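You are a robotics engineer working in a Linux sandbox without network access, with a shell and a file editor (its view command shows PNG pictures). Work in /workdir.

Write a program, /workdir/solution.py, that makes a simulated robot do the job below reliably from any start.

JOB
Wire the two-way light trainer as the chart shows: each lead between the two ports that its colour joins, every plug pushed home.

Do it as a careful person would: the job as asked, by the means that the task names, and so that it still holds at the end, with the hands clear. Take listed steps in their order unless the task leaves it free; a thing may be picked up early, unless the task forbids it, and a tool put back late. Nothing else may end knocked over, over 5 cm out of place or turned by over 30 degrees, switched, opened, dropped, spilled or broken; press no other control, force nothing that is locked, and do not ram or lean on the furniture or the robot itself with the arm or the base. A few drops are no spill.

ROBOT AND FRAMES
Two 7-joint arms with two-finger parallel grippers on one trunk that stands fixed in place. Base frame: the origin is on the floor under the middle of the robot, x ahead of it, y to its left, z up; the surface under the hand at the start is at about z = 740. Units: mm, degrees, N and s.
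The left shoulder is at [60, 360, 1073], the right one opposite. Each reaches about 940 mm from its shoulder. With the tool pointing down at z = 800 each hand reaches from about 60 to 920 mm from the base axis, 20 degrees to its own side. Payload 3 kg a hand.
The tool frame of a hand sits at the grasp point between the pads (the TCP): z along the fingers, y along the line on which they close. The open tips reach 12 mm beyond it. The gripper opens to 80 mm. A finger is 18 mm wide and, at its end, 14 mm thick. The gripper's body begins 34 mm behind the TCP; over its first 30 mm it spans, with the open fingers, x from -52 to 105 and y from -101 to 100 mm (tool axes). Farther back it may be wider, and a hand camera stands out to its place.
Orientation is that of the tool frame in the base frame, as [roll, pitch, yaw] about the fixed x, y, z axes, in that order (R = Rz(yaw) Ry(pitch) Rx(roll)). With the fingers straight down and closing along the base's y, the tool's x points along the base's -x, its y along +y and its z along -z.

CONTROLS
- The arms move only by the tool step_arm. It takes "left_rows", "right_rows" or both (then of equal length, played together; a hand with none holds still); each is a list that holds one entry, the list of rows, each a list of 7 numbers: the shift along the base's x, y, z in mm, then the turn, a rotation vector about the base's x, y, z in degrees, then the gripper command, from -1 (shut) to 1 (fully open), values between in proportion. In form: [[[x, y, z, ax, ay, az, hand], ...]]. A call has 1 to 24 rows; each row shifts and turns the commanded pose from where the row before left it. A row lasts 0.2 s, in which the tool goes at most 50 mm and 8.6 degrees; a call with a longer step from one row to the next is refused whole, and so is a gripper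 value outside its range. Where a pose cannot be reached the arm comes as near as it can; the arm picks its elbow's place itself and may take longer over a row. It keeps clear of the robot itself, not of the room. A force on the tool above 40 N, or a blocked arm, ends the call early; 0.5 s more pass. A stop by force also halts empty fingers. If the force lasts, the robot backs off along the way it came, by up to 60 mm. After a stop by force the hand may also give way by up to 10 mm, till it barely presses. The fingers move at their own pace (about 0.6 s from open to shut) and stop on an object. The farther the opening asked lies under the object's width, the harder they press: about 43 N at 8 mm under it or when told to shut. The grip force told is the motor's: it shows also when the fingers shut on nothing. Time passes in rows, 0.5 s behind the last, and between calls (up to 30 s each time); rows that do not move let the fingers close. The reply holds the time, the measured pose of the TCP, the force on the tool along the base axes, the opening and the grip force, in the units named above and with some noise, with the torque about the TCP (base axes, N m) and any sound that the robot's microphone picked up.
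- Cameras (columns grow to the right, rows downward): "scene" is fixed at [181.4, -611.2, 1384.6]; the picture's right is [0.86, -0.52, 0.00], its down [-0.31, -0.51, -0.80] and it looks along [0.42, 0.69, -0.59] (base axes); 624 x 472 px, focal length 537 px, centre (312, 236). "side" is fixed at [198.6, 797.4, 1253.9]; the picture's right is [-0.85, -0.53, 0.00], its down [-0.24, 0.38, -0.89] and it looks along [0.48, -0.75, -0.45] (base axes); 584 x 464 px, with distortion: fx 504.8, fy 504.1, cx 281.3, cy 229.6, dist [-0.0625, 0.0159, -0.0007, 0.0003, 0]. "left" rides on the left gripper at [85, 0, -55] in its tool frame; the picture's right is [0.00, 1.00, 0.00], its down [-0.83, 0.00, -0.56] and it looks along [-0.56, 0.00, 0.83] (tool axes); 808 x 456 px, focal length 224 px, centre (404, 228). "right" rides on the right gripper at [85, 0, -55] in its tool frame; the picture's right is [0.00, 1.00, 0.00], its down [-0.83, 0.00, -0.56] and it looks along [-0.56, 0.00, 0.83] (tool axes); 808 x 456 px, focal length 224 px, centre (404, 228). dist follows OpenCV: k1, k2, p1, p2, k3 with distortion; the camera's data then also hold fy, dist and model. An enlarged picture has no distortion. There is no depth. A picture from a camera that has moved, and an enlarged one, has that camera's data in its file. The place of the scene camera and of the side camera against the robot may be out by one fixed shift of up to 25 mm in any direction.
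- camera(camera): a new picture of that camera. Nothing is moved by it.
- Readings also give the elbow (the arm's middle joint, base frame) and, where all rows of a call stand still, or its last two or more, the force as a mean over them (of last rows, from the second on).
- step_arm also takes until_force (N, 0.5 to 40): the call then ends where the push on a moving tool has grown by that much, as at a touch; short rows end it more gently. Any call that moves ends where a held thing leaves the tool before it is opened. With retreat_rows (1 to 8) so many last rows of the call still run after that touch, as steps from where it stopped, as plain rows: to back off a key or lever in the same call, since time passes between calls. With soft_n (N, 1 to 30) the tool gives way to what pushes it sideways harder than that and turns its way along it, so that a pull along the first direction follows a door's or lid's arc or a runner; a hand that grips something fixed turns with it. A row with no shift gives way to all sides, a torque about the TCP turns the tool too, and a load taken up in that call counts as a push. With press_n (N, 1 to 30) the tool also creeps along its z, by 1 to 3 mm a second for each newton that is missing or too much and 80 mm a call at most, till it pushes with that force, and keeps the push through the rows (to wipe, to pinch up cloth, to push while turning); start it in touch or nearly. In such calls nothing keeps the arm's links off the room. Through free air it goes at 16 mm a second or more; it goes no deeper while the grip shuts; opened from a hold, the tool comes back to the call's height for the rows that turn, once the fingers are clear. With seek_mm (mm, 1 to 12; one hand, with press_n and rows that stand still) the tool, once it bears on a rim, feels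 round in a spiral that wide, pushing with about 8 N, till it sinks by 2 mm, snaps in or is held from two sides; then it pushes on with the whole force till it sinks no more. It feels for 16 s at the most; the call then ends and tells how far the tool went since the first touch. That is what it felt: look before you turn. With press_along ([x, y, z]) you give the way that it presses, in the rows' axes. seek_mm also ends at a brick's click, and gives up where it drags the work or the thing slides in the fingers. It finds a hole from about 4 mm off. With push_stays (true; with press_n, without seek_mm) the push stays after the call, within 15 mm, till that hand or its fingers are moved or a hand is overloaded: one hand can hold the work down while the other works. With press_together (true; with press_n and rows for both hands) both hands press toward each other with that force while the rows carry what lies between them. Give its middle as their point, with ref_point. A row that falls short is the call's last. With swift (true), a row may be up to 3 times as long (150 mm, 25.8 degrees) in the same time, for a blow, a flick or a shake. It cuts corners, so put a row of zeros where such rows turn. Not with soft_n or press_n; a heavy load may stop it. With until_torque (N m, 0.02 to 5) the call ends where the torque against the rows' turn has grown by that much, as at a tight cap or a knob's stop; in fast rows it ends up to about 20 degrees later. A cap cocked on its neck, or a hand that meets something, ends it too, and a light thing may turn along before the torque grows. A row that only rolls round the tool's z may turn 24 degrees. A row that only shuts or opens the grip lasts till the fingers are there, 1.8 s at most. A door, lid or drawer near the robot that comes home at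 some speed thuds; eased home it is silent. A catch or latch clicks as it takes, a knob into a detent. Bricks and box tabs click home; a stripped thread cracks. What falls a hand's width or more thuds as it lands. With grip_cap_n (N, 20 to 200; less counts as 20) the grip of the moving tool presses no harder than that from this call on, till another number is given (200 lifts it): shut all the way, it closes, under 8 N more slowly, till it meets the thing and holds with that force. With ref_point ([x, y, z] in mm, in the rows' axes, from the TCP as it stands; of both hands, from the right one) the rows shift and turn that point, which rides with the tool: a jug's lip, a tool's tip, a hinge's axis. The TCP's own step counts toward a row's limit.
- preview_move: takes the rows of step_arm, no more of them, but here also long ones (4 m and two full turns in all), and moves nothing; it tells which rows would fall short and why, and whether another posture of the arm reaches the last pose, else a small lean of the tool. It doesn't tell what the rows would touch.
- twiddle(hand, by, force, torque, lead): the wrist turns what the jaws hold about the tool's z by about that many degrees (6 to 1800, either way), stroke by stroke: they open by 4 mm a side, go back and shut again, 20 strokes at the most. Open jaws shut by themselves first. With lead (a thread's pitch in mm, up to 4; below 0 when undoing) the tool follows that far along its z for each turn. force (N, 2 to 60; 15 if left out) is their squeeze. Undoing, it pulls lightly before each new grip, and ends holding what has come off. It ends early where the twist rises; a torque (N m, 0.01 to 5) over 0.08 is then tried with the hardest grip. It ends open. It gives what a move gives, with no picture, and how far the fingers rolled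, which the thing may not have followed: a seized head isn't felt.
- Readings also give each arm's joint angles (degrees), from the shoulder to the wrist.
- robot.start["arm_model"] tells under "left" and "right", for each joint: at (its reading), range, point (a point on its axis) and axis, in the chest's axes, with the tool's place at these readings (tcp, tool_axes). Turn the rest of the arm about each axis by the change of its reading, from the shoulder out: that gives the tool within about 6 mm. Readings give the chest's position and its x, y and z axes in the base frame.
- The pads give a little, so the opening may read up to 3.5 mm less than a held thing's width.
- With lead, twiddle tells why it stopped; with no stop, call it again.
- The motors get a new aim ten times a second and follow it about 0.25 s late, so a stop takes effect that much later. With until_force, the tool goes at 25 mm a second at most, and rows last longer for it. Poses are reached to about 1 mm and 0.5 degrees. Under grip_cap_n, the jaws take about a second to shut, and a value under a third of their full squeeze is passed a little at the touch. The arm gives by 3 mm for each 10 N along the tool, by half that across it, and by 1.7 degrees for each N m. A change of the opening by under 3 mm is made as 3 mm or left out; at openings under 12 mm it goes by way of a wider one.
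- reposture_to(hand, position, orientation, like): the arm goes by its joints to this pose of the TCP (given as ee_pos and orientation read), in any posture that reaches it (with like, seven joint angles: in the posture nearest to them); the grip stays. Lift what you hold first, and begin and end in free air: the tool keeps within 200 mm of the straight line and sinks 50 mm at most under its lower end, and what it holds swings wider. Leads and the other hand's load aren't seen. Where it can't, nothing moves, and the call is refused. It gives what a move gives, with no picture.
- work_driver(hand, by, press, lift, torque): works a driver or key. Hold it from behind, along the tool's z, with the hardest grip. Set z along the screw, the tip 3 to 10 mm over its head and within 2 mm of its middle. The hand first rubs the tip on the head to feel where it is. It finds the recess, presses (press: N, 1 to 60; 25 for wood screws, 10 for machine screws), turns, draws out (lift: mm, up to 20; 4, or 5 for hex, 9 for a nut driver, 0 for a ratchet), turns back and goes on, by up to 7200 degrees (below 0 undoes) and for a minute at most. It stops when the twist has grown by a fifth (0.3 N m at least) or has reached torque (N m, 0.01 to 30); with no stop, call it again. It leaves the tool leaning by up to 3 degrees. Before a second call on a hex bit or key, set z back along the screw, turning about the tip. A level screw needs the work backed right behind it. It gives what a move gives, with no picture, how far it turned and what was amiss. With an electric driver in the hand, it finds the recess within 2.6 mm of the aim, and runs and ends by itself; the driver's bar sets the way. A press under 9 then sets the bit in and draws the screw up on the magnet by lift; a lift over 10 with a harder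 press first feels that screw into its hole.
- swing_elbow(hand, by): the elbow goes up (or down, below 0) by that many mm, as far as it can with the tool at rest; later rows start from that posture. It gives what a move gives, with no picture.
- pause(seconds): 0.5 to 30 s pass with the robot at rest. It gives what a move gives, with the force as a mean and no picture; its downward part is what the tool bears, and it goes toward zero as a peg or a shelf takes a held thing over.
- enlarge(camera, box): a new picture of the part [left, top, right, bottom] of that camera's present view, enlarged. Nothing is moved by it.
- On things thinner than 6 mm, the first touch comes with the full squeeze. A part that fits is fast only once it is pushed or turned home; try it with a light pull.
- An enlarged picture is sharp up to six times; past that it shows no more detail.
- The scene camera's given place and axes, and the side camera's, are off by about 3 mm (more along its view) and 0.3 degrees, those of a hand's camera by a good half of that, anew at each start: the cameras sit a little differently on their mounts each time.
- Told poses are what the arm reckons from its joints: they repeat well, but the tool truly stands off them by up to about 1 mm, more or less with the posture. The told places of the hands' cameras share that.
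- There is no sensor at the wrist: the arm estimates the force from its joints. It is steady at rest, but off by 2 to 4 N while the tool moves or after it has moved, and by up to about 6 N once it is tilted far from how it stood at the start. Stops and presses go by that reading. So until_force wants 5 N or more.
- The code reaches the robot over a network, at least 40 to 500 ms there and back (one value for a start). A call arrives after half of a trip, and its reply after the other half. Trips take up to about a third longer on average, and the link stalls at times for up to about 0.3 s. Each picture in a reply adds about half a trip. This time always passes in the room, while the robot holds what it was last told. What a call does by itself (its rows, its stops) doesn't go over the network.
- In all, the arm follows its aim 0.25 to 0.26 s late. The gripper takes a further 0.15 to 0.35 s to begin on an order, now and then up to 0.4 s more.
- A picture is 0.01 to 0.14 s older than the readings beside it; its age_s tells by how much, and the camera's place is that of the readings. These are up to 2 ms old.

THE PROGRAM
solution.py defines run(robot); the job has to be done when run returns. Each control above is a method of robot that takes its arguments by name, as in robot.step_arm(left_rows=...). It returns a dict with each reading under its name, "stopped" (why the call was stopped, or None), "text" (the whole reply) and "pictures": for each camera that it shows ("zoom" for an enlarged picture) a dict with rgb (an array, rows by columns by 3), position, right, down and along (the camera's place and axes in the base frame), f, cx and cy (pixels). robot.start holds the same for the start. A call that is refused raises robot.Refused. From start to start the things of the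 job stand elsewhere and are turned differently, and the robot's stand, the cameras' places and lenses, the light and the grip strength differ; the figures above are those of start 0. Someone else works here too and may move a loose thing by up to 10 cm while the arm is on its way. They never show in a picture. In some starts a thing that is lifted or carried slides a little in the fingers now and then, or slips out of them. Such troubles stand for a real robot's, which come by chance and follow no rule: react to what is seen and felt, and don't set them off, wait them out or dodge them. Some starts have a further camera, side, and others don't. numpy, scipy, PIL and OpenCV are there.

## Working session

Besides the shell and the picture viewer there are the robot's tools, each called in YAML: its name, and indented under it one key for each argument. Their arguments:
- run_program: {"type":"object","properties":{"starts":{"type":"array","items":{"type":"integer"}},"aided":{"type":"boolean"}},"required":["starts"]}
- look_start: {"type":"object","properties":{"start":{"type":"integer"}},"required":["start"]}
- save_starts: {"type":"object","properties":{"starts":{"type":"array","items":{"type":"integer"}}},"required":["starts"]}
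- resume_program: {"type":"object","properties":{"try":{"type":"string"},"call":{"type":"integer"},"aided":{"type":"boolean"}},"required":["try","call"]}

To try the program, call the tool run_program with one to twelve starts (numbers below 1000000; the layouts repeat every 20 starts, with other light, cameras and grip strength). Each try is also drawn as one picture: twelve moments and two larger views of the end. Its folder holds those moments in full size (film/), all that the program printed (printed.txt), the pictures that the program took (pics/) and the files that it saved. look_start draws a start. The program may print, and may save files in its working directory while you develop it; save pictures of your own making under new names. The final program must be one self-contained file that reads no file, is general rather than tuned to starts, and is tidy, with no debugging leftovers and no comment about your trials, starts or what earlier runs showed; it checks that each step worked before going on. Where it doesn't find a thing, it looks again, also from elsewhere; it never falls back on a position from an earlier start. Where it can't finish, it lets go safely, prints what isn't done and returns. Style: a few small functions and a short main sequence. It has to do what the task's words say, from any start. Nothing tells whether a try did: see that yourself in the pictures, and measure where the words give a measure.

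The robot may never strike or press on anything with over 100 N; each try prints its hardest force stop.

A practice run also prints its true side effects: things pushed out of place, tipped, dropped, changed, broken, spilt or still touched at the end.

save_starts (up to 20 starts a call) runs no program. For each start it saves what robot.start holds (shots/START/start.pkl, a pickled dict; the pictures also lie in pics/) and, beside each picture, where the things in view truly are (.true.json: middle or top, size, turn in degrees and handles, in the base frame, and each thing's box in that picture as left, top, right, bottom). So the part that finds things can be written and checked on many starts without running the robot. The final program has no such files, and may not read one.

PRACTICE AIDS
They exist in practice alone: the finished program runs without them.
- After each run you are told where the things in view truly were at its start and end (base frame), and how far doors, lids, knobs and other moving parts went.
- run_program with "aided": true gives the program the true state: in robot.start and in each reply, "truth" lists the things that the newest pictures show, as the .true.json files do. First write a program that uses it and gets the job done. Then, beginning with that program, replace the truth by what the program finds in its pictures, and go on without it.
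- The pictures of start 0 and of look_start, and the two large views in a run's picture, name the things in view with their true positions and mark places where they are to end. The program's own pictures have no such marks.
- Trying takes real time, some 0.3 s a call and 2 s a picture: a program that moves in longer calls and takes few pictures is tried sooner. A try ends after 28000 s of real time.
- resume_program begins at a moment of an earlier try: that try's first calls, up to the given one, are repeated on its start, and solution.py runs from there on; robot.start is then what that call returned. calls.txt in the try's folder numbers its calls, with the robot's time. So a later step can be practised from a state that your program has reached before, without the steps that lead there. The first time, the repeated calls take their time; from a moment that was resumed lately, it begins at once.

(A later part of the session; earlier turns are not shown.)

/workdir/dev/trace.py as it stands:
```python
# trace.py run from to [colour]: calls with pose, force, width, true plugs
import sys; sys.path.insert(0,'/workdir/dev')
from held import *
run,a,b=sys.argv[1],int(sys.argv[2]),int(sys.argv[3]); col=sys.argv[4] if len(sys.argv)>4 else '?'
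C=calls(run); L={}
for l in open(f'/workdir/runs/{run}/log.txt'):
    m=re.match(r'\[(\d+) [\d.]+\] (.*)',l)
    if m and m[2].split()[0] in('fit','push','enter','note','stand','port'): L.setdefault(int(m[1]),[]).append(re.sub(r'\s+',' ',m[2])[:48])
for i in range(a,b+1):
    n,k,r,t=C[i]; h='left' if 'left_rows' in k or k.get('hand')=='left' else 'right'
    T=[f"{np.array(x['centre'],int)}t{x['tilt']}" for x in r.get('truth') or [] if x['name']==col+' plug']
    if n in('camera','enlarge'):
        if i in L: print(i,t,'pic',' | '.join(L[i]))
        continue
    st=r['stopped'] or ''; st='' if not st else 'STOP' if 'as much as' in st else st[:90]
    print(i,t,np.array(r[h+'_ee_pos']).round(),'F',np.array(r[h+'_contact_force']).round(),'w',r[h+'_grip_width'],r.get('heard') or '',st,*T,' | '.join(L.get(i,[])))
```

run_program:
  starts: [72,73,74,75,76,77,78,79,80,81,82,83]

```text
start 72: the program ran to its end; ended at 1419 s after 648 calls; force stops 0; side effects: none; picture: runs/054_start72/film.png
truly, at the start (base frame, mm): red lead middle [624.0, 254.0, 850.0]; red plug middle [624.0, 319.0, 773.0], turned -90.0 degrees; red plug middle [624.0, 189.0, 773.0], turned -90.0 degrees; green lead middle [709.0, 254.0, 850.0]; green plug middle [709.0, 319.0, 773.0], turned -90.0 degrees; green plug middle [709.0, 189.0, 773.0], turned -90.0 degrees; black lead middle [794.0, 254.0, 850.0]; black plug middle [794.0, 319.0, 773.0], turned -90.0 degrees; black plug middle [794.0, 189.0, 773.0], turned -90.0 degrees; brown lead middle [879.0, 254.0, 850.0]; brown plug middle [879.0, 319.0, 773.0], turned -90.0 degrees; brown plug middle [879.0, 189.0, 773.0], turned -90.0 degrees; blue lead middle [624.0, -346.0, 850.0]; blue plug middle [624.0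, -281.0, 773.0], turned -90.0 degrees; blue plug middle [624.0, -411.0, 773.0], turned -90.0 degrees; orange lead middle [709.0, -346.0, 850.0]
truly, at the end (base frame, mm): red lead middle [686.0, -3.0, 848.0]; red plug middle [682.0, 35.0, 791.0], turned 42.0 degrees; red plug middle [676.0, -37.0, 791.0], turned 105.0 degrees; green lead middle [788.0, -35.0, 837.0]; green plug middle [784.0, -65.0, 791.0], turned 149.0 degrees; green plug middle [790.0, 11.0, 791.0], turned -49.0 degrees; black lead middle [717.0, -115.0, 832.0]; black plug middle [779.0, -141.0, 791.0], turned -46.0 degrees; black plug middle [669.0, -132.0, 791.0], turned -117.0 degrees; brown lead middle [759.0, 87.0, 843.0]; brown plug middle [796.0, 83.0, 791.0], turned -9.0 degrees; brown plug middle [685.0, 75.0, 791.0], turned -147.0 degrees; blue lead middle [806.0, 0.0, 855.0]; blue plug middle [787.0, -29.0, 791.0], turned -98.0 degrees; blue plug middle [793.0, 47.0, 791.0], turned 14.0 degrees; orange lead middle [677.0, -116.0, 838.0]
Done: every lead is in its ports, every plug seen home.

start 73: the program ran to its end; ended at 1269 s after 563 calls; force stops 0; side effects: none; picture: runs/054_start73/film.png
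truly, at the start (base frame, mm): red lead middle [474.0, 354.0, 850.0]; red plug middle [474.0, 419.0, 773.0], turned -90.0 degrees; red plug middle [474.0, 289.0, 773.0], turned -90.0 degrees; green lead middle [559.0, 354.0, 850.0]; green plug middle [559.0, 419.0, 773.0], turned -90.0 degrees; green plug middle [559.0, 289.0, 773.0], turned -90.0 degrees; black lead middle [644.0, 354.0, 850.0]; black plug middle [644.0, 419.0, 773.0], turned -90.0 degrees; black plug middle [644.0, 289.0, 773.0], turned -90.0 degrees; brown lead middle [729.0, 354.0, 850.0]; brown plug middle [729.0, 419.0, 773.0], turned -90.0 degrees; brown plug middle [729.0, 289.0, 773.0], turned -90.0 degrees; blue lead middle [474.0, -246.0, 850.0]; blue plug middle [474.0, -181.0, 773.0], turned -90.0 degrees; blue plug middle [474.0, -311.0, 773.0], turned -90.0 degrees; orange lead middle [559.0, -246.0, 850.0]
truly, at the end (base frame, mm): red lead middle [493.0, 134.0, 866.0]; red plug middle [498.0, 149.0, 791.0], turned 54.0 degrees; red plug middle [489.0, 78.0, 791.0], turned -153.0 degrees; green lead middle [617.0, 102.0, 862.0]; green plug middle [605.0, 120.0, 791.0], turned 157.0 degrees; green plug middle [596.0, 44.0, 791.0], turned -74.0 degrees; black lead middle [544.0, 2.0, 835.0]; black plug middle [587.0, -31.0, 791.0], turned -65.0 degrees; black plug middle [478.0, -18.0, 791.0], turned -37.0 degrees; brown lead middle [572.0, 219.0, 849.0]; brown plug middle [614.0, 191.0, 791.0], turned 33.0 degrees; brown plug middle [503.0, 189.0, 791.0], turned 147.0 degrees; blue lead middle [598.0, 107.0, 863.0]; blue plug middle [600.0, 80.0, 791.0], turned -93.0 degrees; blue plug middle [609.0, 156.0, 791.0], turned 26.0 degrees; orange lead middle [489.0, -38.0, 857.0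]
Done: every lead is in its ports, every plug seen home.

start 74: the program ran to its end; ended at 1280 s after 539 calls; force stops 0; side effects: none; picture: runs/054_start74/film.png
truly, at the start (base frame, mm): red lead middle [574.0, 254.0, 850.0]; red plug middle [574.0, 319.0, 773.0], turned -90.0 degrees; red plug middle [574.0, 189.0, 773.0], turned -90.0 degrees; green lead middle [659.0, 254.0, 850.0]; green plug middle [659.0, 319.0, 773.0], turned -90.0 degrees; green plug middle [659.0, 189.0, 773.0], turned -90.0 degrees; black lead middle [744.0, 254.0, 850.0]; black plug middle [744.0, 319.0, 773.0], turned -90.0 degrees; black plug middle [744.0, 189.0, 773.0], turned -90.0 degrees; brown lead middle [829.0, 254.0, 850.0]; brown plug middle [829.0, 319.0, 773.0], turned -90.0 degrees; brown plug middle [829.0, 189.0, 773.0], turned -90.0 degrees; blue lead middle [574.0, -346.0, 850.0]; blue plug middle [574.0, -281.0, 773.0], turned -90.0 degrees; blue plug middle [574.0, -411.0, 773.0], turned -90.0 degrees; orange lead middle [659.0, -346.0, 850.0]
truly, at the end (base frame, mm): red lead middle [627.0, 5.0, 849.0]; red plug middle [617.0, 43.0, 791.0], turned 53.0 degrees; red plug middle [622.0, -29.0, 791.0], turned 151.0 degrees; green lead middle [750.0, 25.0, 848.0]; green plug middle [728.0, 35.0, 791.0], turned 151.0 degrees; green plug middle [733.0, -41.0, 791.0], turned -55.0 degrees; black lead middle [679.0, -91.0, 833.0]; black plug middle [738.0, -117.0, 791.0], turned -47.0 degrees; black plug middle [629.0, -125.0, 791.0], turned -127.0 degrees; brown lead middle [674.0, 127.0, 848.0]; brown plug middle [722.0, 106.0, 791.0], turned 12.0 degrees; brown plug middle [614.0, 83.0, 791.0], turned 155.0 degrees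; blue lead middle [751.0, 25.0, 841.0]; blue plug middle [730.0, -5.0, 791.0], turned -103.0 degrees; blue plug middle [725.0, 70.0, 791.0], turned 29.0 degrees; orange lead middle [625.0, -115.0, 836.0]
Done: every lead is in its ports, every plug seen home.

start 75: the program ran to its end; ended at 1499 s after 566 calls; force stops 0; side effects: none; picture: runs/054_start75/film.png
truly, at the start (base frame, mm): red lead middle [574.0, 254.0, 850.0]; red plug middle [574.0, 319.0, 773.0], turned -90.0 degrees; red plug middle [574.0, 189.0, 773.0], turned -90.0 degrees; green lead middle [659.0, 254.0, 850.0]; green plug middle [659.0, 319.0, 773.0], turned -90.0 degrees; green plug middle [659.0, 189.0, 773.0], turned -90.0 degrees; black lead middle [744.0, 254.0, 850.0]; black plug middle [744.0, 319.0, 773.0], turned -90.0 degrees; black plug middle [744.0, 189.0, 773.0], turned -90.0 degrees; brown lead middle [829.0, 254.0, 850.0]; brown plug middle [829.0, 319.0, 773.0], turned -90.0 degrees; brown plug middle [829.0, 189.0, 773.0], turned -90.0 degrees; blue lead middle [574.0, -346.0, 850.0]; blue plug middle [574.0, -281.0, 773.0], turned -90.0 degrees; blue plug middle [574.0, -411.0, 773.0], turned -90.0 degrees; orange lead middle [659.0, -346.0, 850.0]
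truly, at the end (base frame, mm): red lead middle [640.0, -6.0, 846.0]; red plug middle [639.0, 27.0, 791.0], turned 85.0 degrees; red plug middle [648.0, -44.0, 791.0], turned 80.0 degrees; green lead middle [726.0, -18.0, 839.0]; green plug middle [760.0, -51.0, 791.0], turned 172.0 degrees; green plug middle [750.0, 25.0, 791.0], turned -24.0 degrees; black lead middle [704.0, -110.0, 843.0]; black plug middle [769.0, -126.0, 791.0], turned -41.0 degrees; black plug middle [660.0, -139.0, 791.0], turned -101.0 degrees; brown lead middle [680.0, 91.0, 854.0]; brown plug middle [741.0, 96.0, 791.0], turned 11.0 degrees; brown plug middle [634.0, 67.0, 791.0], turned 135.0 degrees; blue lead middle [766.0, 31.0, 835.0]; blue plug middle [755.0, -15.0, 791.0], turned -90.0 degrees; blue plug middle [746.0, 61.0, 791.0], turned 4.0 degrees; orange lead middle [643.0, -149.0, 847.0]
Done: every lead is in its ports, every plug seen home.

start 76: the program ran to its end; ended at 1531 s after 598 calls; force stops 0; side effects: none; picture: runs/054_start76/film.png
truly, at the start (base frame, mm): red lead middle [524.0, 154.0, 850.0]; red plug middle [524.0, 219.0, 773.0], turned -90.0 degrees; red plug middle [524.0, 89.0, 773.0], turned -90.0 degrees; green lead middle [609.0, 154.0, 850.0]; green plug middle [609.0, 219.0, 773.0], turned -90.0 degrees; green plug middle [609.0, 89.0, 773.0], turned -90.0 degrees; black lead middle [694.0, 154.0, 850.0]; black plug middle [694.0, 219.0, 773.0], turned -90.0 degrees; black plug middle [694.0, 89.0, 773.0], turned -90.0 degrees; brown lead middle [779.0, 154.0, 850.0]; brown plug middle [779.0, 219.0, 773.0], turned -90.0 degrees; brown plug middle [779.0, 89.0, 773.0], turned -90.0 degrees; blue lead middle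 [524.0, -446.0, 850.0]; blue plug middle [524.0, -381.0, 773.0], turned -90.0 degrees; blue plug middle [524.0, -511.0, 773.0], turned -90.0 degrees; orange lead middle [609.0, -446.0, 850.0]
truly, at the end (base frame, mm): red lead middle [578.0, -108.0, 855.0]; red plug middle [586.0, -74.0, 791.0], turned 67.0 degrees; red plug middle [584.0, -146.0, 791.0], turned 92.0 degrees; green lead middle [669.0, -132.0, 859.0]; green plug middle [693.0, -169.0, 791.0], turned 160.0 degrees; green plug middle [696.0, -93.0, 791.0], turned -66.0 degrees; black lead middle [630.0, -240.0, 845.0]; black plug middle [691.0, -245.0, 791.0], turned -113.0 degrees; black plug middle [581.0, -242.0, 791.0], turned 2.0 degrees; brown lead middle [636.0, -2.0, 847.0]; brown plug middle [698.0, -21.0, 791.0], turned -5.0 degrees; brown plug middle [587.0, -34.0, 791.0], turned 153.0 degrees; blue lead middle [705.0, -93.0, 842.0]; blue plug middle [694.0, -133.0, 791.0], turned -115.0 degrees; blue plug middle [697.0, -57.0, 791.0], turned -31.0 degrees; orange lead middle [579.0, -250.0, 851.0]
Done: every lead is in its ports, every plug seen home.

start 77: the program ran to its end; ended at 1312 s after 563 calls; force stops 0; side effects: none; picture: runs/054_start77/film.png
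truly, at the start (base frame, mm): red lead middle [474.0, 154.0, 850.0]; red plug middle [474.0, 219.0, 773.0], turned -90.0 degrees; red plug middle [474.0, 89.0, 773.0], turned -90.0 degrees; green lead middle [559.0, 154.0, 850.0]; green plug middle [559.0, 219.0, 773.0], turned -90.0 degrees; green plug middle [559.0, 89.0, 773.0], turned -90.0 degrees; black lead middle [644.0, 154.0, 850.0]; black plug middle [644.0, 219.0, 773.0], turned -90.0 degrees; black plug middle [644.0, 89.0, 773.0], turned -90.0 degrees; brown lead middle [729.0, 154.0, 850.0]; brown plug middle [729.0, 219.0, 773.0], turned -90.0 degrees; brown plug middle [729.0, 89.0, 773.0], turned -90.0 degrees; blue lead middle [474.0, -446.0, 850.0]; blue plug middle [474.0, -381.0, 773.0], turned -90.0 degrees; blue plug middle [474.0, -511.0, 773.0], turned -90.0 degrees; orange lead middle [559.0, -446.0, 850.0]
truly, at the end (base frame, mm): red lead middle [495.0, -81.0, 841.0]; red plug middle [490.0, -37.0, 791.0], turned 55.0 degrees; red plug middle [491.0, -109.0, 791.0], turned 72.0 degrees; green lead middle [619.0, -67.0, 834.0]; green plug middle [600.0, -52.0, 791.0], turned 150.0 degrees; green plug middle [601.0, -128.0, 791.0], turned -10.0 degrees; black lead middle [539.0, -233.0, 819.0]; black plug middle [492.0, -205.0, 791.0], turned 88.0 degrees; black plug middle [602.0, -204.0, 791.0], turned -102.0 degrees; brown lead middle [559.0, 35.0, 852.0]; brown plug middle [599.0, 20.0, 791.0], turned -1.0 degrees; brown plug middle [490.0, 3.0, 791.0], turned -136.0 degrees; blue lead middle [605.0, -38.0, 811.0]; blue plug middle [600.0, -16.0, 791.0], turned -176.0 degrees; blue plug middle [601.0, -92.0, 791.0], turned -167.0 degrees; orange lead middle [473.0, -214.0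, 849.0]
Done: every lead is in its ports, every plug seen home.

start 78: the program ran to its end; ended at 2139 s after 820 calls; force stops 0; side effects: none; picture: runs/054_start78/film.png
truly, at the start (base frame, mm): red lead middle [474.0, 204.0, 850.0]; red plug middle [474.0, 269.0, 773.0], turned -90.0 degrees; red plug middle [474.0, 139.0, 773.0], turned -90.0 degrees; green lead middle [559.0, 204.0, 850.0]; green plug middle [559.0, 269.0, 773.0], turned -90.0 degrees; green plug middle [559.0, 139.0, 773.0], turned -90.0 degrees; black lead middle [644.0, 204.0, 850.0]; black plug middle [644.0, 269.0, 773.0], turned -90.0 degrees; black plug middle [644.0, 139.0, 773.0], turned -90.0 degrees; brown lead middle [729.0, 204.0, 850.0]; brown plug middle [729.0, 269.0, 773.0], turned -90.0 degrees; brown plug middle [729.0, 139.0, 773.0], turned -90.0 degrees; blue lead middle [474.0, -396.0, 850.0]; blue plug middle [474.0, -331.0, 773.0], turned -90.0 degrees; blue plug middle [474.0, -461.0, 773.0], turned -90.0 degrees; orange lead middle [559.0, -396.0, 850.0]
truly, at the end (base frame, mm): red lead middle [474.0, -31.0, 844.0]; red plug middle [510.0, -11.0, 791.0], turned 51.0 degrees; red plug middle [508.0, -83.0, 791.0], turned -144.0 degrees; green lead middle [621.0, -34.0, 843.0]; green plug middle [619.0, -30.0, 791.0], turned 141.0 degrees; green plug middle [617.0, -106.0, 791.0], turned -70.0 degrees; black lead middle [549.0, -153.0, 831.0]; black plug middle [615.0, -182.0, 791.0], turned -114.0 degrees; black plug middle [505.0, -179.0, 791.0], turned -134.0 degrees; brown lead middle [573.0, 63.0, 856.0]; brown plug middle [622.0, 42.0, 791.0], turned -4.0 degrees; brown plug middle [511.0, 29.0, 791.0], turned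 -137.0 degrees; blue lead middle [611.0, -59.0, 838.0]; blue plug middle [618.0, -70.0, 791.0], turned -118.0 degrees; blue plug middle [620.0, 6.0, 791.0], turned -10.0 degrees; orange lead middle [526.0, -181.0, 832.0]
METER OUT - DOWNSTAIRS COM: the plug slipped out of the fingers
METER OUT - DOWNSTAIRS COM: the fallen plug did not go into the rack
Done: every lead is in its ports, every plug seen home.

start 79: the program ran to its end; ended at 1367 s after 564 calls; force stops 0; side effects: none; picture: runs/054_start79/film.png
truly, at the start (base frame, mm): red lead middle [524.0, 204.0, 850.0]; red plug middle [524.0, 269.0, 773.0], turned -90.0 degrees; red plug middle [524.0, 139.0, 773.0], turned -90.0 degrees; green lead middle [609.0, 204.0, 850.0]; green plug middle [609.0, 269.0, 773.0], turned -90.0 degrees; green plug middle [609.0, 139.0, 773.0], turned -90.0 degrees; black lead middle [694.0, 204.0, 850.0]; black plug middle [694.0, 269.0, 773.0], turned -90.0 degrees; black plug middle [694.0, 139.0, 773.0], turned -90.0 degrees; brown lead middle [779.0, 204.0, 850.0]; brown plug middle [779.0, 269.0, 773.0], turned -90.0 degrees; brown plug middle [779.0, 139.0, 773.0], turned -90.0 degrees; blue lead middle [524.0, -396.0, 850.0]; blue plug middle [524.0, -331.0, 773.0], turned -90.0 degrees; blue plug middle [524.0, -461.0, 773.0], turned -90.0 degrees; orange lead middle [609.0, -396.0, 850.0]
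truly, at the end (base frame, mm): red lead middle [522.0, -26.0, 844.0]; red plug middle [517.0, 4.0, 791.0], turned 64.0 degrees; red plug middle [523.0, -68.0, 791.0], turned 156.0 degrees; green lead middle [648.0, -13.0, 831.0]; green plug middle [628.0, -3.0, 791.0], turned 139.0 degrees; green plug middle [634.0, -78.0, 791.0], turned -24.0 degrees; black lead middle [582.0, -180.0, 845.0]; black plug middle [531.0, -163.0, 791.0], turned 94.0 degrees; black plug middle [640.0, -154.0, 791.0], turned -118.0 degrees; brown lead middle [582.0, 83.0, 842.0]; brown plug middle [621.0, 69.0, 791.0], turned -32.0 degrees; brown plug middle [513.0, 44.0, 791.0], turned -145.0 degrees; blue lead middle [635.0, 11.0, 828.0]; blue plug middle [624.0, 33.0, 791.0], turned -40.0 degrees; blue plug middle [631.0, -42.0, 791.0], turned -161.0 degrees; orange lead middle [511.0, -169.0, 842.0]
Done: every lead is in its ports, every plug seen home.

start 80: the program ran to its end; ended at 1292 s after 534 calls; force stops 0; side effects: none; picture: runs/054_start80/film.png
truly, at the start (base frame, mm): red lead middle [524.0, 354.0, 850.0]; red plug middle [524.0, 419.0, 773.0], turned -90.0 degrees; red plug middle [524.0, 289.0, 773.0], turned -90.0 degrees; green lead middle [609.0, 354.0, 850.0]; green plug middle [609.0, 419.0, 773.0], turned -90.0 degrees; green plug middle [609.0, 289.0, 773.0], turned -90.0 degrees; black lead middle [694.0, 354.0, 850.0]; black plug middle [694.0, 419.0, 773.0], turned -90.0 degrees; black plug middle [694.0, 289.0, 773.0], turned -90.0 degrees; brown lead middle [779.0, 354.0, 850.0]; brown plug middle [779.0, 419.0, 773.0], turned -90.0 degrees; brown plug middle [779.0, 289.0, 773.0], turned -90.0 degrees; blue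 lead middle [524.0, -246.0, 850.0]; blue plug middle [524.0, -181.0, 773.0], turned -90.0 degrees; blue plug middle [524.0, -311.0, 773.0], turned -90.0 degrees; orange lead middle [609.0, -246.0, 850.0]
truly, at the end (base frame, mm): red lead middle [563.0, 121.0, 842.0]; red plug middle [566.0, 158.0, 791.0], turned 61.0 degrees; red plug middle [552.0, 87.0, 791.0], turned 138.0 degrees; green lead middle [677.0, 101.0, 864.0]; green plug middle [671.0, 121.0, 791.0], turned 149.0 degrees; green plug middle [657.0, 46.0, 791.0], turned -63.0 degrees; black lead middle [575.0, -5.0, 839.0]; black plug middle [642.0, -28.0, 791.0], turned -10.0 degrees; black plug middle [534.0, -7.0, 791.0], turned -136.0 degrees; brown lead middle [650.0, 223.0, 843.0]; brown plug middle [685.0, 191.0, 791.0], turned 38.0 degrees; brown plug middle [574.0, 197.0, 791.0], turned -176.0 degrees; blue lead middle [635.0, 100.0, 841.0]; blue plug middle [663.0, 82.0, 791.0], turned -101.0 degrees; blue plug middle [678.0, 156.0, 791.0], turned 9.0 degrees; orange lead middle [546.0, -31.0, 851.0]
Done: every lead is in its ports, every plug seen home.

start 81: the program ran to its end; ended at 1331 s after 573 calls; force stops 0; side effects: none; picture: runs/054_start81/film.png
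truly, at the start (base frame, mm): red lead middle [424.0, 154.0, 850.0]; red plug middle [424.0, 219.0, 773.0], turned -90.0 degrees; red plug middle [424.0, 89.0, 773.0], turned -90.0 degrees; green lead middle [509.0, 154.0, 850.0]; green plug middle [509.0, 219.0, 773.0], turned -90.0 degrees; green plug middle [509.0, 89.0, 773.0], turned -90.0 degrees; black lead middle [594.0, 154.0, 850.0]; black plug middle [594.0, 219.0, 773.0], turned -90.0 degrees; black plug middle [594.0, 89.0, 773.0], turned -90.0 degrees; brown lead middle [679.0, 154.0, 850.0]; brown plug middle [679.0, 219.0, 773.0], turned -90.0 degrees; brown plug middle [679.0, 89.0, 773.0], turned -90.0 degrees; blue lead middle [424.0, -446.0, 850.0]; blue plug middle [424.0, -381.0, 773.0], turned -90.0 degrees; blue plug middle [424.0, -511.0, 773.0], turned -90.0 degrees; orange lead middle [509.0, -446.0, 850.0]
truly, at the end (base frame, mm): red lead middle [431.0, -72.0, 835.0]; red plug middle [429.0, -29.0, 791.0], turned 53.0 degrees; red plug middle [421.0, -100.0, 791.0], turned 109.0 degrees; green lead middle [518.0, -70.0, 835.0]; green plug middle [536.0, -57.0, 791.0], turned 134.0 degrees; green plug middle [528.0, -133.0, 791.0], turned -51.0 degrees; black lead middle [488.0, -178.0, 823.0]; black plug middle [410.0, -195.0, 791.0], turned 88.0 degrees; black plug middle [519.0, -208.0, 791.0], turned -114.0 degrees; brown lead middle [492.0, 18.0, 864.0]; brown plug middle [545.0, 14.0, 791.0], turned 57.0 degrees; brown plug middle [434.0, 11.0, 791.0], turned -179.0 degrees; blue lead middle [512.0, -77.0, 836.0]; blue plug middle [532.0, -97.0, 791.0], turned -121.0 degrees; blue plug middle [541.0, -22.0, 791.0], turned -107.0 degrees; orange lead middle [425.0, -212.0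, 848.0]
Done: every lead is in its ports, every plug seen home.

start 82: the program ran to its end; ended at 3940 s after 1558 calls; force stops 1, the hardest at 40 N; side effects: none; picture: runs/054_start82/film.png
truly, at the start (base frame, mm): red lead middle [524.0, 354.0, 850.0]; red plug middle [524.0, 419.0, 773.0], turned -90.0 degrees; red plug middle [524.0, 289.0, 773.0], turned -90.0 degrees; green lead middle [609.0, 354.0, 850.0]; green plug middle [609.0, 419.0, 773.0], turned -90.0 degrees; green plug middle [609.0, 289.0, 773.0], turned -90.0 degrees; black lead middle [694.0, 354.0, 850.0]; black plug middle [694.0, 419.0, 773.0], turned -90.0 degrees; black plug middle [694.0, 289.0, 773.0], turned -90.0 degrees; brown lead middle [779.0, 354.0, 850.0]; brown plug middle [779.0, 419.0, 773.0], turned -90.0 degrees; brown plug middle [779.0, 289.0, 773.0], turned -90.0 degrees; blue lead middle [524.0, -246.0, 850.0]; blue plug middle [524.0, -181.0, 773.0], turned -90.0 degrees; blue plug middle [524.0, -311.0, 773.0], turned -90.0 degrees; orange lead middle [609.0, -246.0, 850.0]
truly, at the end (base frame, mm): red lead middle [517.0, 130.0, 852.0]; red plug middle [534.0, 148.0, 791.0], turned 72.0 degrees; red plug middle [525.0, 76.0, 791.0], turned -70.0 degrees; green lead middle [655.0, 105.0, 829.0]; green plug middle [641.0, 118.0, 791.0], turned 144.0 degrees; green plug middle [631.0, 43.0, 791.0], turned -57.0 degrees; black lead middle [519.0, -87.0, 790.0]; black plug middle [508.0, -134.0, 746.0], turned 47.0 degrees; black plug middle [498.0, -71.0, 786.0], turned -141.0 degrees; brown lead middle [576.0, 214.0, 853.0]; brown plug middle [650.0, 190.0, 791.0], turned 5.0 degrees; brown plug middle [539.0, 188.0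, 791.0], turned 155.0 degrees; blue lead middle [634.0, 100.0, 861.0]; blue plug middle [636.0, 78.0, 791.0], turned -110.0 degrees; blue plug middle [645.0, 154.0, 791.0], turned 19.0 degrees; orange lead middle [533.0, -40.0, 849.0]
UPSTAIRS L1 - DOWNSTAIRS L1: the plug is not seen between the fingers
UPSTAIRS L1 - DOWNSTAIRS L1: the fallen plug did not go into the rack
UPSTAIRS L1 - DOWNSTAIRS L1: the hand did not get to the port
UPSTAIRS L1 - DOWNSTAIRS L1: both plugs are loose
UPSTAIRS L1 - DOWNSTAIRS L1: both plugs are loose
UPSTAIRS L1 - DOWNSTAIRS L1: both plugs are loose
UPSTAIRS L1 - DOWNSTAIRS L1: both plugs are loose
METER OUT - DOWNSTAIRS COM: the plug had to go back
METER OUT - DOWNSTAIRS COM: the plug had to go back
METER OUT - DOWNSTAIRS COM: the plug had to go back
UPSTAIRS L1 - DOWNSTAIRS L1: both plugs are loose
UPSTAIRS L1 - DOWNSTAIRS L1: both plugs are loose
UPSTAIRS L1 - DOWNSTAIRS L1: both plugs are loose
UPSTAIRS L1 - DOWNSTAIRS L1: both plugs are loose
UPSTAIRS L1 - DOWNSTAIRS L1: both plugs are loose
UPSTAIRS L1 - DOWNSTAIRS L1: both plugs are loose
UPSTAIRS L1 - DOWNSTAIRS L1: both plugs are loose
UPSTAIRS L1 - DOWNSTAIRS L1: both plugs are loose
UPSTAIRS L1 - DOWNSTAIRS L1: both plugs are loose
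UPSTAIRS L1 - DOWNSTAIRS L1: both plugs are loose
UPSTAIRS L1 - DOWNSTAIRS L1: both plugs are loose
UPSTAIRS L1 - DOWNSTAIRS L1: both plugs are loose
UPSTAIRS L1 - DOWNSTAIRS L1: both plugs are loose
UPSTAIRS L1 - DOWNSTAIRS L1: both plugs are loose
UPSTAIRS L1 - DOWNSTAIRS L1: both plugs are loose
UPSTAIRS L1 - DOWNSTAIRS L1: both plugs are loose
UPSTAIRS L1 - DOWNSTAIRS L1: both plugs are loose
UPSTAIRS L1 - DOWNSTAIRS L1: both plugs are loose
UPSTAIRS L1 - DOWNSTAIRS L1: both plugs are loose
UPSTAIRS L1 - DOWNSTAIRS L1: both plugs are loose
UPSTAIRS L1 - DOWNSTAIRS L1: both plugs are loose
Not done: UPSTAIRS L1 - DOWNSTAIRS L1 is not wired

start 83: the program ran to its end; ended at 1386 s after 544 calls; force stops 0; side effects: none; picture: runs/054_start83/film.png
truly, at the start (base frame, mm): red lead middle [574.0, 254.0, 850.0]; red plug middle [574.0, 319.0, 773.0], turned -90.0 degrees; red plug middle [574.0, 189.0, 773.0], turned -90.0 degrees; green lead middle [659.0, 254.0, 850.0]; green plug middle [659.0, 319.0, 773.0], turned -90.0 degrees; green plug middle [659.0, 189.0, 773.0], turned -90.0 degrees; black lead middle [744.0, 254.0, 850.0]; black plug middle [744.0, 319.0, 773.0], turned -90.0 degrees; black plug middle [744.0, 189.0, 773.0], turned -90.0 degrees; brown lead middle [829.0, 254.0, 850.0]; brown plug middle [829.0, 319.0, 773.0], turned -90.0 degrees; brown plug middle [829.0, 189.0, 773.0], turned -90.0 degrees; blue lead middle [574.0, -346.0, 850.0]; blue plug middle [574.0, -281.0, 773.0], turned -90.0 degrees; blue plug middle [574.0, -411.0, 773.0], turned -90.0 degrees; orange lead middle [659.0, -346.0, 850.0]
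truly, at the end (base frame, mm): red lead middle [603.0, 41.0, 842.0]; red plug middle [616.0, 44.0, 791.0], turned 65.0 degrees; red plug middle [610.0, -28.0, 791.0], turned -176.0 degrees; green lead middle [753.0, 9.0, 847.0]; green plug middle [724.0, 20.0, 791.0], turned 150.0 degrees; green plug middle [719.0, -56.0, 791.0], turned -75.0 degrees; black lead middle [662.0, -99.0, 832.0]; black plug middle [713.0, -132.0, 791.0], turned -43.0 degrees; black plug middle [603.0, -124.0, 791.0], turned -112.0 degrees; brown lead middle [680.0, 124.0, 844.0]; brown plug middle [730.0, 92.0, 791.0], turned 59.0 degrees; brown plug middle [619.0, 84.0, 791.0], turned 171.0 degrees; blue lead middle [691.0, -4.0, 840.0]; blue plug middle [721.0, -20.0, 791.0], turned -112.0 degrees; blue plug middle [727.0, 56.0, 791.0], turned 28.0 degrees; orange lead middle [612.0, -128.0, 858.0]
Done: every lead is in its ports, every plug seen home.
```

```bash
cd /workdir; for s in 72 73 74 75 76 77 78 79 80 81 82 83; do echo $s $(grep -c caught runs/054_start$s/log.txt) $(grep -c tight runs/054_start$s/log.txt) $(grep -c slid runs/054_start$s/log.txt) $(grep -c thumb runs/054_start$s/log.txt); done; grep -n 'MOVE\|note\|!!' runs/054_start82/log.txt | sed -n 1,90p | cut -c1-200
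```

```text
72 3 0 0 0
73 0 0 0 0
74 2 0 0 0
75 0 0 0 0
76 0 0 0 0
77 1 0 0 0
78 1 0 0 0
79 2 0 0 0
80 0 0 0 0
81 1 0 0 0
82 2 0 0 0
83 1 0 0 0
8:[25 60.3] MOVE SUPPLY N - LAMP N right [24 13 25] [  93.  -56.    4. -175.   -0.   40.] h
17:[50 160.9] MOVE SUPPLY N - LAMP N right [25  3 13] [ 72. 208.   4. 124. 111.  80.] h
26:[76 233.7] MOVE SUPPLY E - LAMP E left [19  2 18] [ -93. -218.    4. -169.   -0.   40.] h
35:[105 315.0] MOVE SUPPLY E - LAMP E left [18  4  2] [-94.  64.   4. 162. 165.  80.] h
44:[132 387.0] MOVE SUPPLY N - LAMP N left [13  1  3] [  29.  -70.    4. -136.  -60.   80.] s
53:[159 463.0] MOVE UPSTAIRS L1 - DOWNSTAIRS L1 left [21  0 20] [-82.  41.   4. 157.   0.  40.] h
62:[186 531.4] MOVE UPSTAIRS L1 - DOWNSTAIRS L1 left [20 10  0] [-93.  45.   4. 133. 128.  80.] h
71:[214 604.5] MOVE UPSTAIRS L1 - DOWNSTAIRS L1 left [ 0 13 10] [-139. -235.    4. -117.  -10.   80.] h
78:[235 658.6] note upright -27.49 33.20 [ 2.8 -0.8  2.8]
92:[278 729.8] note trouble the plug is not seen between the fingers
97:[291 766.3] note stands [-2.2 -0.8  0. ] 0.70 True True
98:[291 766.3] MOVE UPSTAIRS L1 - DOWNSTAIRS L1 right [10 13 25] [ 218.  -56.    4. -176.   -0.   40.]
102:[308 821.2] note hangs 0.43 [ -34.09   44.1  -277.97] 16.71 -10.49
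103:[309 821.2] note hangs 0.47 [ -32.49   43.86 -275.24] 13.53 -8.03
104:[313 835.6] note hangs 0.66 [ -30.22    2.19 -197.73] 7.14 -76.78
105:[317 852.1] note aimed [ -28.42  -12.23 -182.26] 23.26
106:[323 873.2] note stands [3.  1.8 0. ] 0.18 False False
107:[327 886.4] note hangs 0.30 [ -38.94  -34.28 -227.22] 14.08 62.03
108:[328 886.4] note hangs 0.31 [ -22.36  -13.76 -203.04] 16.47 67.40
109:[332 902.5] note hangs 0.73 [ -22.9    17.17 -189.91] 23.05 -14.07
110:[336 919.0] note aimed [ -27.36    8.92 -186.48] 32.36
111:[343 941.4] note stands [-0.6  4.2  0. ] 0.20 True False
112:[347 954.5] note hangs 0.68 [ -33.27    5.68 -198.97] 7.53 -113.43
113:[351 969.8] note aimed [ -33.19    0.69 -202.51] 9.51
114:[357 986.8] note stands [3.4 1.  0. ] 0.17 False False
115:[361 1000.6] note hangs 0.45 [ -19.41  -28.16 -258.35] 16.32 39.70
116:[364 1012.2] note aimed [ -16.47  -32.43 -249.62] 15.42
117:[370 1031.0] note stands [-3.8  0.8  0. ] 0.15 False False
125:[390 1099.3] note trouble the fallen plug did not go into the rack
130:[402 1130.5] note stands [-0.2  5.2  0. ] 0.17 False False
131:[404 1134.6] note stands [4.6 1.4 0. ] 0.20 False False
132:[406 1140.2] note stands [5.4 0.4 0. ] 0.18 False False
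133:[409 1148.4] note stands [-2.4 -2.8  0. ] 0.17 False False
134:[411 1153.5] note stands [-2.  -1.2  0. ] 0.70 True True
135:[411 1153.5] MOVE UPSTAIRS L1 - DOWNSTAIRS L1 right [13 13 25] [ -56.  -56.    4. -176.   -0.   40.]
138:[424 1196.4] note hangs 0.50 [   1.52    7.55 -203.51] 19.25 78.03
139:[428 1209.1] note hangs 0.80 [   4.72   -0.52 -198.3 ] 16.70 98.49
140:[431 1221.8] note aimed [   6.41   -2.17 -199.05] 16.41
141:[437 1239.8] note stands [ 3.4 -0.4  0. ] 0.20 False False
142:[441 1250.8] note hangs 0.47 [   7.16   -2.89 -194.41] 21.14 82.26
143:[444 1262.9] note aimed [  -6.2    -6.33 -189.96] 35.32
144:[451 1286.0] note stands [ 1.6 -2.4  0. ] 0.15 False False
145:[455 1298.3] note hangs 0.86 [   0.84   -4.64 -190.95] 32.22 61.50
146:[458 1311.9] note aimed [   2.34   -9.55 -187.16] 33.89
147:[465 1334.6] note stands [3.6 3.  0. ] 0.17 False False
148:[469 1346.0] note hangs 0.87 [   8.12   -1.03 -197.68] 16.73 100.91
149:[472 1358.7] note aimed [  -1.49   -9.43 -190.85] 35.87
150:[479 1382.3] note stands [ 3.4 -1.2  0. ] 0.17 False False
151:[483 1394.8] note hangs 0.79 [   2.09   -2.2  -193.24] 29.86 59.16
152:[486 1407.1] note aimed [   6.07   -5.01 -192.61] 35.52
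153:[493 1429.8] note stands [2.6 4.  0. ] 0.17 False False
161:[522 1497.6] note trouble the hand did not get to the port
166:[534 1528.4] note stands [-0.2  4.   0. ] 0.17 False False
167:[536 1532.4] note stands [3.  0.8 0. ] 0.20 False False
168:[538 1537.9] note stands [ 0.4 -3.   0. ] 0.18 False False
169:[541 1546.0] note stands [1.4 3.2 0. ] 0.16 False False
170:[541 1546.0] note trouble both plugs are loose
175:[551 1574.1] note trouble both plugs are loose
180:[561 1601.2] note trouble both plugs are loose
185:[571 1628.4] note trouble both plugs are loose
190:[581 1656.8] MOVE FUSE OUT - METER IN left [17 10 16] [-92.  69.   4. 186.   0.  40.] h
200:[611 1738.6] MOVE FUSE OUT - METER IN left [16 11 10] [-120.   62.    4.  167.  153.   80.] h
209:[640 1814.7] MOVE UPSTAIRS L2 - DOWNSTAIRS L2 right [30  7 31] [  79.  -30.    4. -125.   -0.   40.] h
219:[670 1897.3] MOVE UPSTAIRS L2 - DOWNSTAIRS L2 right [31 14  7] [ 137.  -35.    4. -152. -133.   40.] h
233:[707 1982.9] MOVE METER OUT - DOWNSTAIRS COM right [26 15 27] [  92.  -50.    4. -130.   -0.   40.] h
261:[753 2073.6] note reyaw -49.52 -1.54
272:[777 2107.6] note back 24
275:[795 2152.7] note trouble the plug had to go back
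280:[807 2184.2] note stands [-0.8  2.2  0. ] 0.70 True True
281:[809 2187.3] note stands [1.  2.2 0. ] 0.71 True True
282:[809 2187.3] MOVE METER OUT - DOWNSTAIRS COM right [26 15 27] [  44.   -2.    4. -131.   -0.   80.] h
320:[867 2301.0] note reyaw -1.60 46.29
343:[905 2361.9] note back 15
348:[933 2418.8] note trouble the plug had to go back
353:[945 2449.3] note stands [4.8 1.8 0. ] 0.70 True True
354:[947 2453.3] note stands [2.6 4.4 0. ] 0.71 True True
355:[949 2458.8] note stands [ 4.2 -3.4  0. ] 0.73 True True
356:[952 2466.8] note stands [-0.8  2.   0. ] 0.67 True True
357:[954 2472.2] note stands [0.2 2.  0. ] 0.71 True True
358:[954 2472.2] MOVE METER OUT - DOWNSTAIRS COM right [26 15 27] [ 140.   46.    4. -131.   -0.   80.] h
403:[1036 2622.4] note reyaw 46.21 34.32
438:[1085 2706.2] note back 16
443:[1113 2763.4] note trouble the plug had to go back
448:[1125 2797.3] note stands [1.4 1.8 0. ] 0.70 True True
449:[1127 2800.5] note stands [0.4 2.  0. ] 0.71 True True
450:[1127 2800.5] MOVE METER OUT - DOWNSTAIRS COM right [26 15 27] [  -4.  -74.    4. -130.   -0.   80.] h
460:[1155 2873.2] MOVE METER OUT - DOWNSTAIRS COM right [27 12 15] [ 201.  -52.    4. -237. -220.   80.] h
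469:[1185 2957.0] MOVE LAMP L - UPSTAIRS COM right [28  8 29] [ 103.   40.    4. -133.   -0.   40.] h
478:[1212 3026.2] MOVE LAMP L - UPSTAIRS COM right [29  5  8] [115. 216.   4. 126. 151.  80.] h
487:[1240 3096.2] MOVE SUPPLY L - FUSE IN left [23  0 22] [-94.  -7.   4. 128.   0.  40.] h
```

View /workdir/runs/054_start82/film.png

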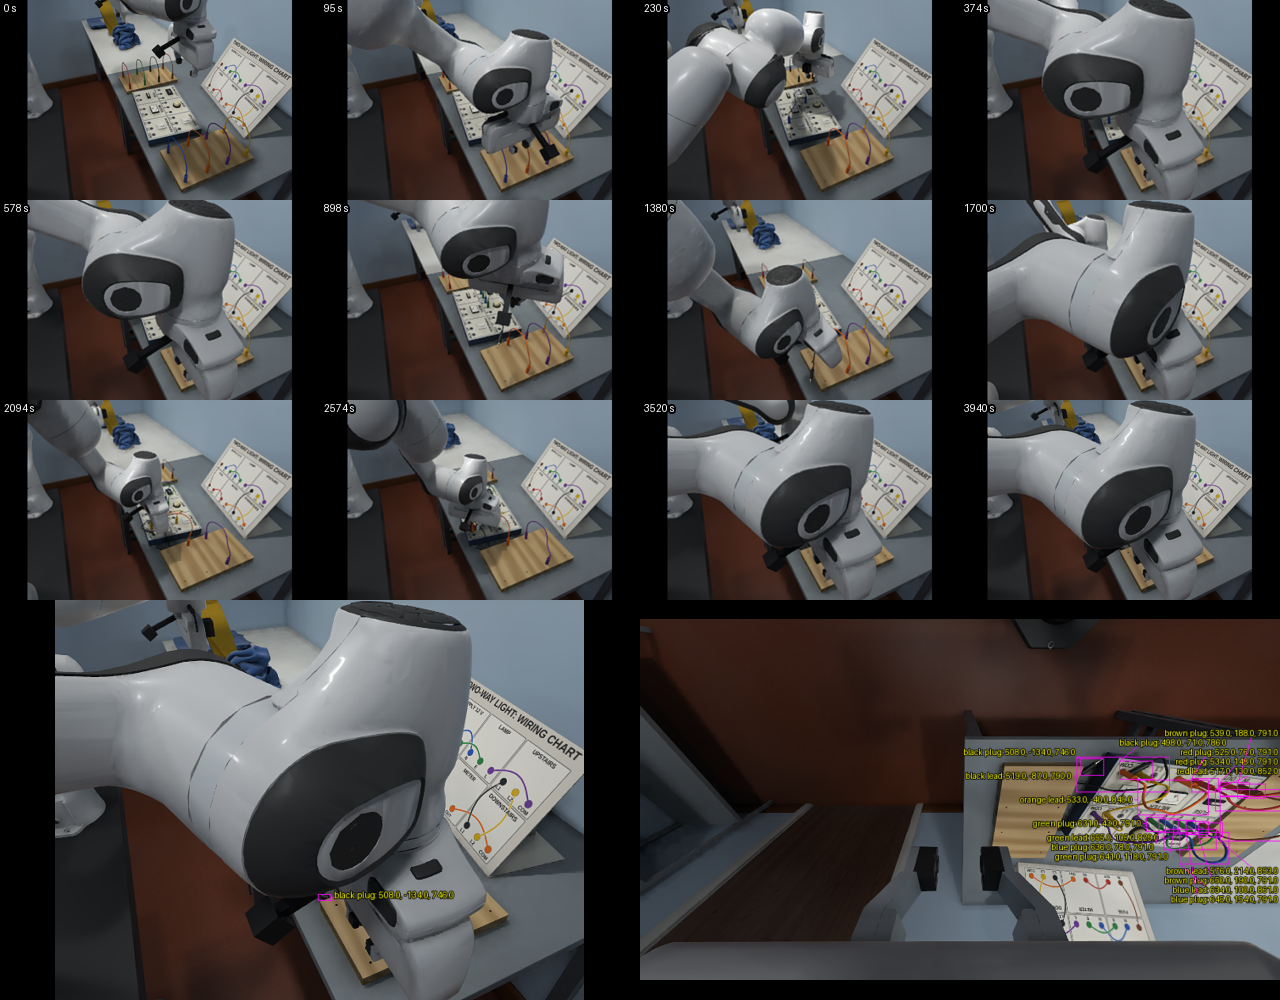

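```bash
cd /workdir && sed -n 71,97p runs/054_start82/log.txt | cut -c1-200; sed -n 118,125p runs/054_start82/log.txt | cut -c1-200;  sed -n 154,161p runs/054_start82/log.txt | cut -c1-200; python3 dev/trace.py 054_start82 214 280 | cut -c1-170; cat dev/show.py
```

```text
[214 604.5] MOVE UPSTAIRS L1 - DOWNSTAIRS L1 left [ 0 13 10] [-139. -235.    4. -117.  -10.   80.] h
[219 617.2] follow [575.21  48.54 779.76  -0.13] 0.26
[222 623.9] grip 11.40 [ 0.8  0.9 -0.7]
[225 642.7] carried 11.10 [-0.1  0.3 -1.1] [  22.3   27.1   17.1  121.4  -13.1   29.4 -186.6]
[229 646.2] fit True -56.69 [-25.4   -1.29 -22.66] 0.52 -0.26 [-28.65  -1.04  23.96]
[229 646.2] port True [1.32 1.07 0.  ]
[234 655.0] enter 0.01 [ 0.51 -1.68] [ 7.6  1.2 19.8]
[235 658.6] note upright -27.49 33.20 [ 2.8 -0.8  2.8]
[240 663.9] fit False -24.00 [-14.84   1.21  -4.04] 0.50 -5.87 [-16.39   0.49  37.09]
[240 663.9] port True [0.75 0.8  0.  ]
[244 669.7] fit False 2.42 [ 2.03  3.21 -7.93] 0.51 -5.87 [ 0.48  2.49 33.2 ]
[248 675.2] fit False 9.92 [ 5.26  1.32 -8.12] 0.48 -5.87 [ 3.71  0.59 33.01]
[253 683.4] enter 7.09 [0.29 0.01] [ 0.  -0.6 -0.1]
[255 686.4] gap 8.80 0.36 0.30 [-1.6  0.2  0. ]
[255 686.4] push 19.68 none False [ 5.7 -5.4 13.9] False
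[257 689.9] gap 8.60 0.39 0.22 [ 0.2 -1.2  0. ]
[257 689.9] push 26.08 none False [ 6.2 -6.3 18.8] False
[263 697.6] fit False 5.84 [16.76  0.8  -9.37] 0.47 -5.87 [15.2   0.07 31.76]
[263 697.6] port True [1.11 1.11 0.  ]
[267 703.2] fit False 80.47 [ 36.61   1.44 -28.63] 0.47 -5.87 [35.06  0.72 12.5 ]
[271 708.6] fit False -7.31 [ 2.1  -1.95  0.83] 0.41 -5.87 [ 0.54 -2.68 41.95]
[278 729.8] note trouble the plug is not seen between the fingers
[281 738.7] follow [575.98  48.24 779.76  -0.13] 0.73
[283 743.6] rack [650.23 353.49  -0.  ] 0.46
[286 753.2] follow [576.56  49.57 779.76  -0.13] 0.70
[288 758.8] rack [ 651.06 -246.68   -0.  ] 0.43
[291 766.3] note stands [-2.2 -0.8  0. ] 0.70 True True
[372 1046.4] carried 11.40 [ 0.3  0.1 -1. ] [ 44.1   6.5 -36.7 143.9   0.2  31.2 -85.8]
[374 1062.8] carried 10.90 [ 1.9 -0.2 -0.4] [ 65.5  27.4 -28.5 122.6  29.3  36.   71.5]
[378 1066.3] fit True 0.08 [ 2.06 -0.3   0.6 ] 0.75 -0.16 [-1.29 -0.3  47.32]
[378 1066.3] port True [-1.    1.06  0.  ]
[381 1072.6] enter 5.85 [ 0.35 -0.1 ] [-2.5  0.5  2.8]
[383 1075.5] gap 0.00 0.40 0.66 [-0.4  0.6  0. ]
[383 1075.5] push 19.15 none False [-4.9 -0.3 21.5] True
[390 1099.3] note trouble the fallen plug did not go into the rack
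[494 1439.4] carried 11.40 [ 0.4 -0.6 -1.5] [ 125.5  -11.4 -120.6  142.4  -24.9   35.2  -55.4]
[496 1455.9] carried 11.40 [-0.4 -0.8  0.6] [ 163.7  -38.7 -127.8  121.4  -41.4   40.7  118.5]
[500 1459.4] fit True 3.51 [5.24 0.76 0.84] 0.72 -0.16 [ 1.57 -0.13 47.54]
[500 1459.4] port True [ 2.94 -0.21  0.  ]
[505 1467.7] enter -11.65 [-1.55 -1.38] [ 0.5 -1.   1.2]
[511 1473.5] fit True 3.43 [ 5.54 -0.02 -7.79] 0.72 11.79 [-1.9  -0.34 50.94]
[511 1473.5] port True [ 3.32 -0.25  0.  ]
[522 1497.6] note trouble the hand did not get to the port
215 pre [701. 235. 986.] F [-1. -0. -1.] w 24.4   
216 pre [710. 241. 986.] F [ 1. -1.  1.] w 24.4   
217 pre [710. 240. 840.] F [1. 0. 1.] w 24.4   
218 pre [679. 215. 842.] F [ 2. -0. -2.] w 24.4   
220 grasp [649. 188. 808.] F [ 2.  0. -0.] w 24.4   
222 open [649. 189. 808.] F [ 1.  1. -1.] w 11.4   
223 pull [648. 188. 840.] F [ 0. -1. -1.] w 11.2 pop  
224 carry [558.  64. 904.] F [0. 2. 0.] w 11.1   
225 carry [511. -20. 841.] F [-0.  0. -1.] w 11.1   
226 first [512. -13. 860.] F [ 0.  2. -1.] w 11.1   
228 first [511. -20. 845.] F [ 2.  2. -0.] w 11.1   
229 first pic fit True -56.69 [-25.4 -1.29 -22.66] 0.52 -0.26  | port True [1.32 1.07 0. ]
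230 higher [520. -31. 836.] F [ 0. -3. 22.] w 11.1   
231 enter [522. -26. 818.] F [ 9.  3. 21.] w 12.0   
232 enter [518. -27. 817.] F [ 9.  4. 18.] w 11.8   
233 enter [517. -27. 817.] F [10.  4. 15.] w 12.0   
234 enter [518. -30. 816.] F [ 8.  1. 20.] w 11.4   enter 0.01 [ 0.51 -1.68] [ 7.6 1.2 19.8]
235 upright [506. -21. 812.] F [ 3. -1.  3.] w 11.3   note upright -27.49 33.20 [ 2.8 -0.8 2.8]
236 upright [506. -21. 833.] F [ 0.  0. -2.] w 11.3   
237 first [511. -12. 854.] F [ 1.  1. -2.] w 11.3   
239 first [509. -19. 840.] F [ 0. -0.  0.] w 11.3   
240 first pic fit False -24.00 [-14.84 1.21 -4.04] 0.50 -5.87  | port True [0.75 0.8 0. ]
241 higher [513.   1. 884.] F [ 0.  0. -1.] w 11.2   
243 higher [511.  -6. 870.] F [-0.  2.  0.] w 11.2   
244 higher pic fit False 2.42 [ 2.03 3.21 -7.93] 0.51 -5.87 [ 0
245 higher [510. -16. 848.] F [ 1.  1. -0.] w 11.2   
247 higher [511. -18. 829.] F [1. 1. 1.] w 11.2   
248 higher pic fit False 9.92 [ 5.26 1.32 -8.12] 0.48 -5.87 [ 3
249 higher [511. -18. 829.] F [ 1.  1. -0.] w 11.2   
250 enter [511. -18. 824.] F [0. 1. 1.] w 11.2   
251 enter [509. -19. 824.] F [1. 1. 0.] w 11.2   
252 enter [511. -18. 824.] F [-0.  0.  0.] w 11.2   
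253 enter [511. -18. 814.] F [ 0. -1. -0.] w 11.2   enter 7.09 [0.29 0.01] [ 0. -0.6 -0.1]
254 push [512. -21. 801.] F [ 6. -5. 14.] w 11.3   
255 seat pic push 19.68 none False [ 5.7 -5.4 13.9] False
256 wiggle [512. -21. 795.] F [ 6. -6. 19.] w 11.3   
257 seat pic push 26.08 none False [ 6.2 -6.3 18.8] False
259 miss [508. -16. 823.] F [ 1.  1. -0.] w 11.3   
260 first [511. -13. 855.] F [ 1.  1. -2.] w 11.3   
262 first [510. -20. 840.] F [ 0.  2. -1.] w 11.3   
263 first pic fit False 5.84 [16.76 0.8 -9.37] 0.47 -5.87 [15. | port True [1.11 1.11 0. ]
264 higher [512.   1. 884.] F [ 0. -0. -1.] w 11.3   
266 higher [512.  -6. 869.] F [ 1. -0. -0.] w 11.3   
267 higher pic fit False 80.47 [ 36.61 1.44 -28.63] 0.47 -5.87 
268 higher [510. -15. 848.] F [1. 0. 1.] w 11.3   
270 higher [511. -18. 829.] F [1. 2. 2.] w 11.3   
271 higher pic fit False -7.31 [ 2.1 -1.95 0.83] 0.41 -5.87 [ 0
272 higher [511. -18. 829.] F [0. 1. 2.] w 24.3   
273 release [510. -18. 832.] F [ 0.  2. -1.] w 24.3   
274 release [526. -40. 863.] F [ 1.  1. -0.] w 24.3   
275 release [535. -50. 869.] F [ 0. -0. -0.] w 24.3   
276 release [534. -51. 927.] F [ 0. -0. -2.] w 24.3   
277 release [534. -50. 940.] F [ 2. -1. -1.] w 24.3   
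278 after pic note trouble the plug is not seen between the fi
279 again [ 562.   27. 1027.] F [ 0. -1.  0.] w 24.3   
280 again [ 570.   48. 1037.] F [-0. -1. -0.] w 24.3   
# show.py cols width run:tag@index|index ...  (nearest picture to that call)
import sys; sys.path.insert(0,'/workdir/dev')
from off import *; from mont import mont
if os.path.exists('/workdir/tmp/a.jpg'): os.remove('/workdir/tmp/a.jpg')
ims=[]; cache={}
for a in sys.argv[3:]:
    if ':' in a: run,a=a.split(':')
    P=cache.setdefault(run,None) or pics(run); cache[run]=P
    t,i=a.split('@') if '@' in a else (None,a)
    p=min([p for p in P if t in(None,p[2])] or P,key=lambda p:abs(p[0]-int(i)))
    im=p[3]['rgb'][:,:,::-1].copy(); cv2.putText(im,f'{run[4:]} {p[0]} {p[2]}',(4,22),0,.8,(0,255,255),2); ims.append(im)
mont(ims,int(sys.argv[1]),int(sys.argv[2]),out='/workdir/tmp/a.jpg',gamma=.7)
```

```bash
cd /workdir && python3 dev/show.py 3 520 054_start82:227 229 240 244 248 255 278 304 317 328 424 431 2>&1 | tail -2
```

```text
(no output)
```

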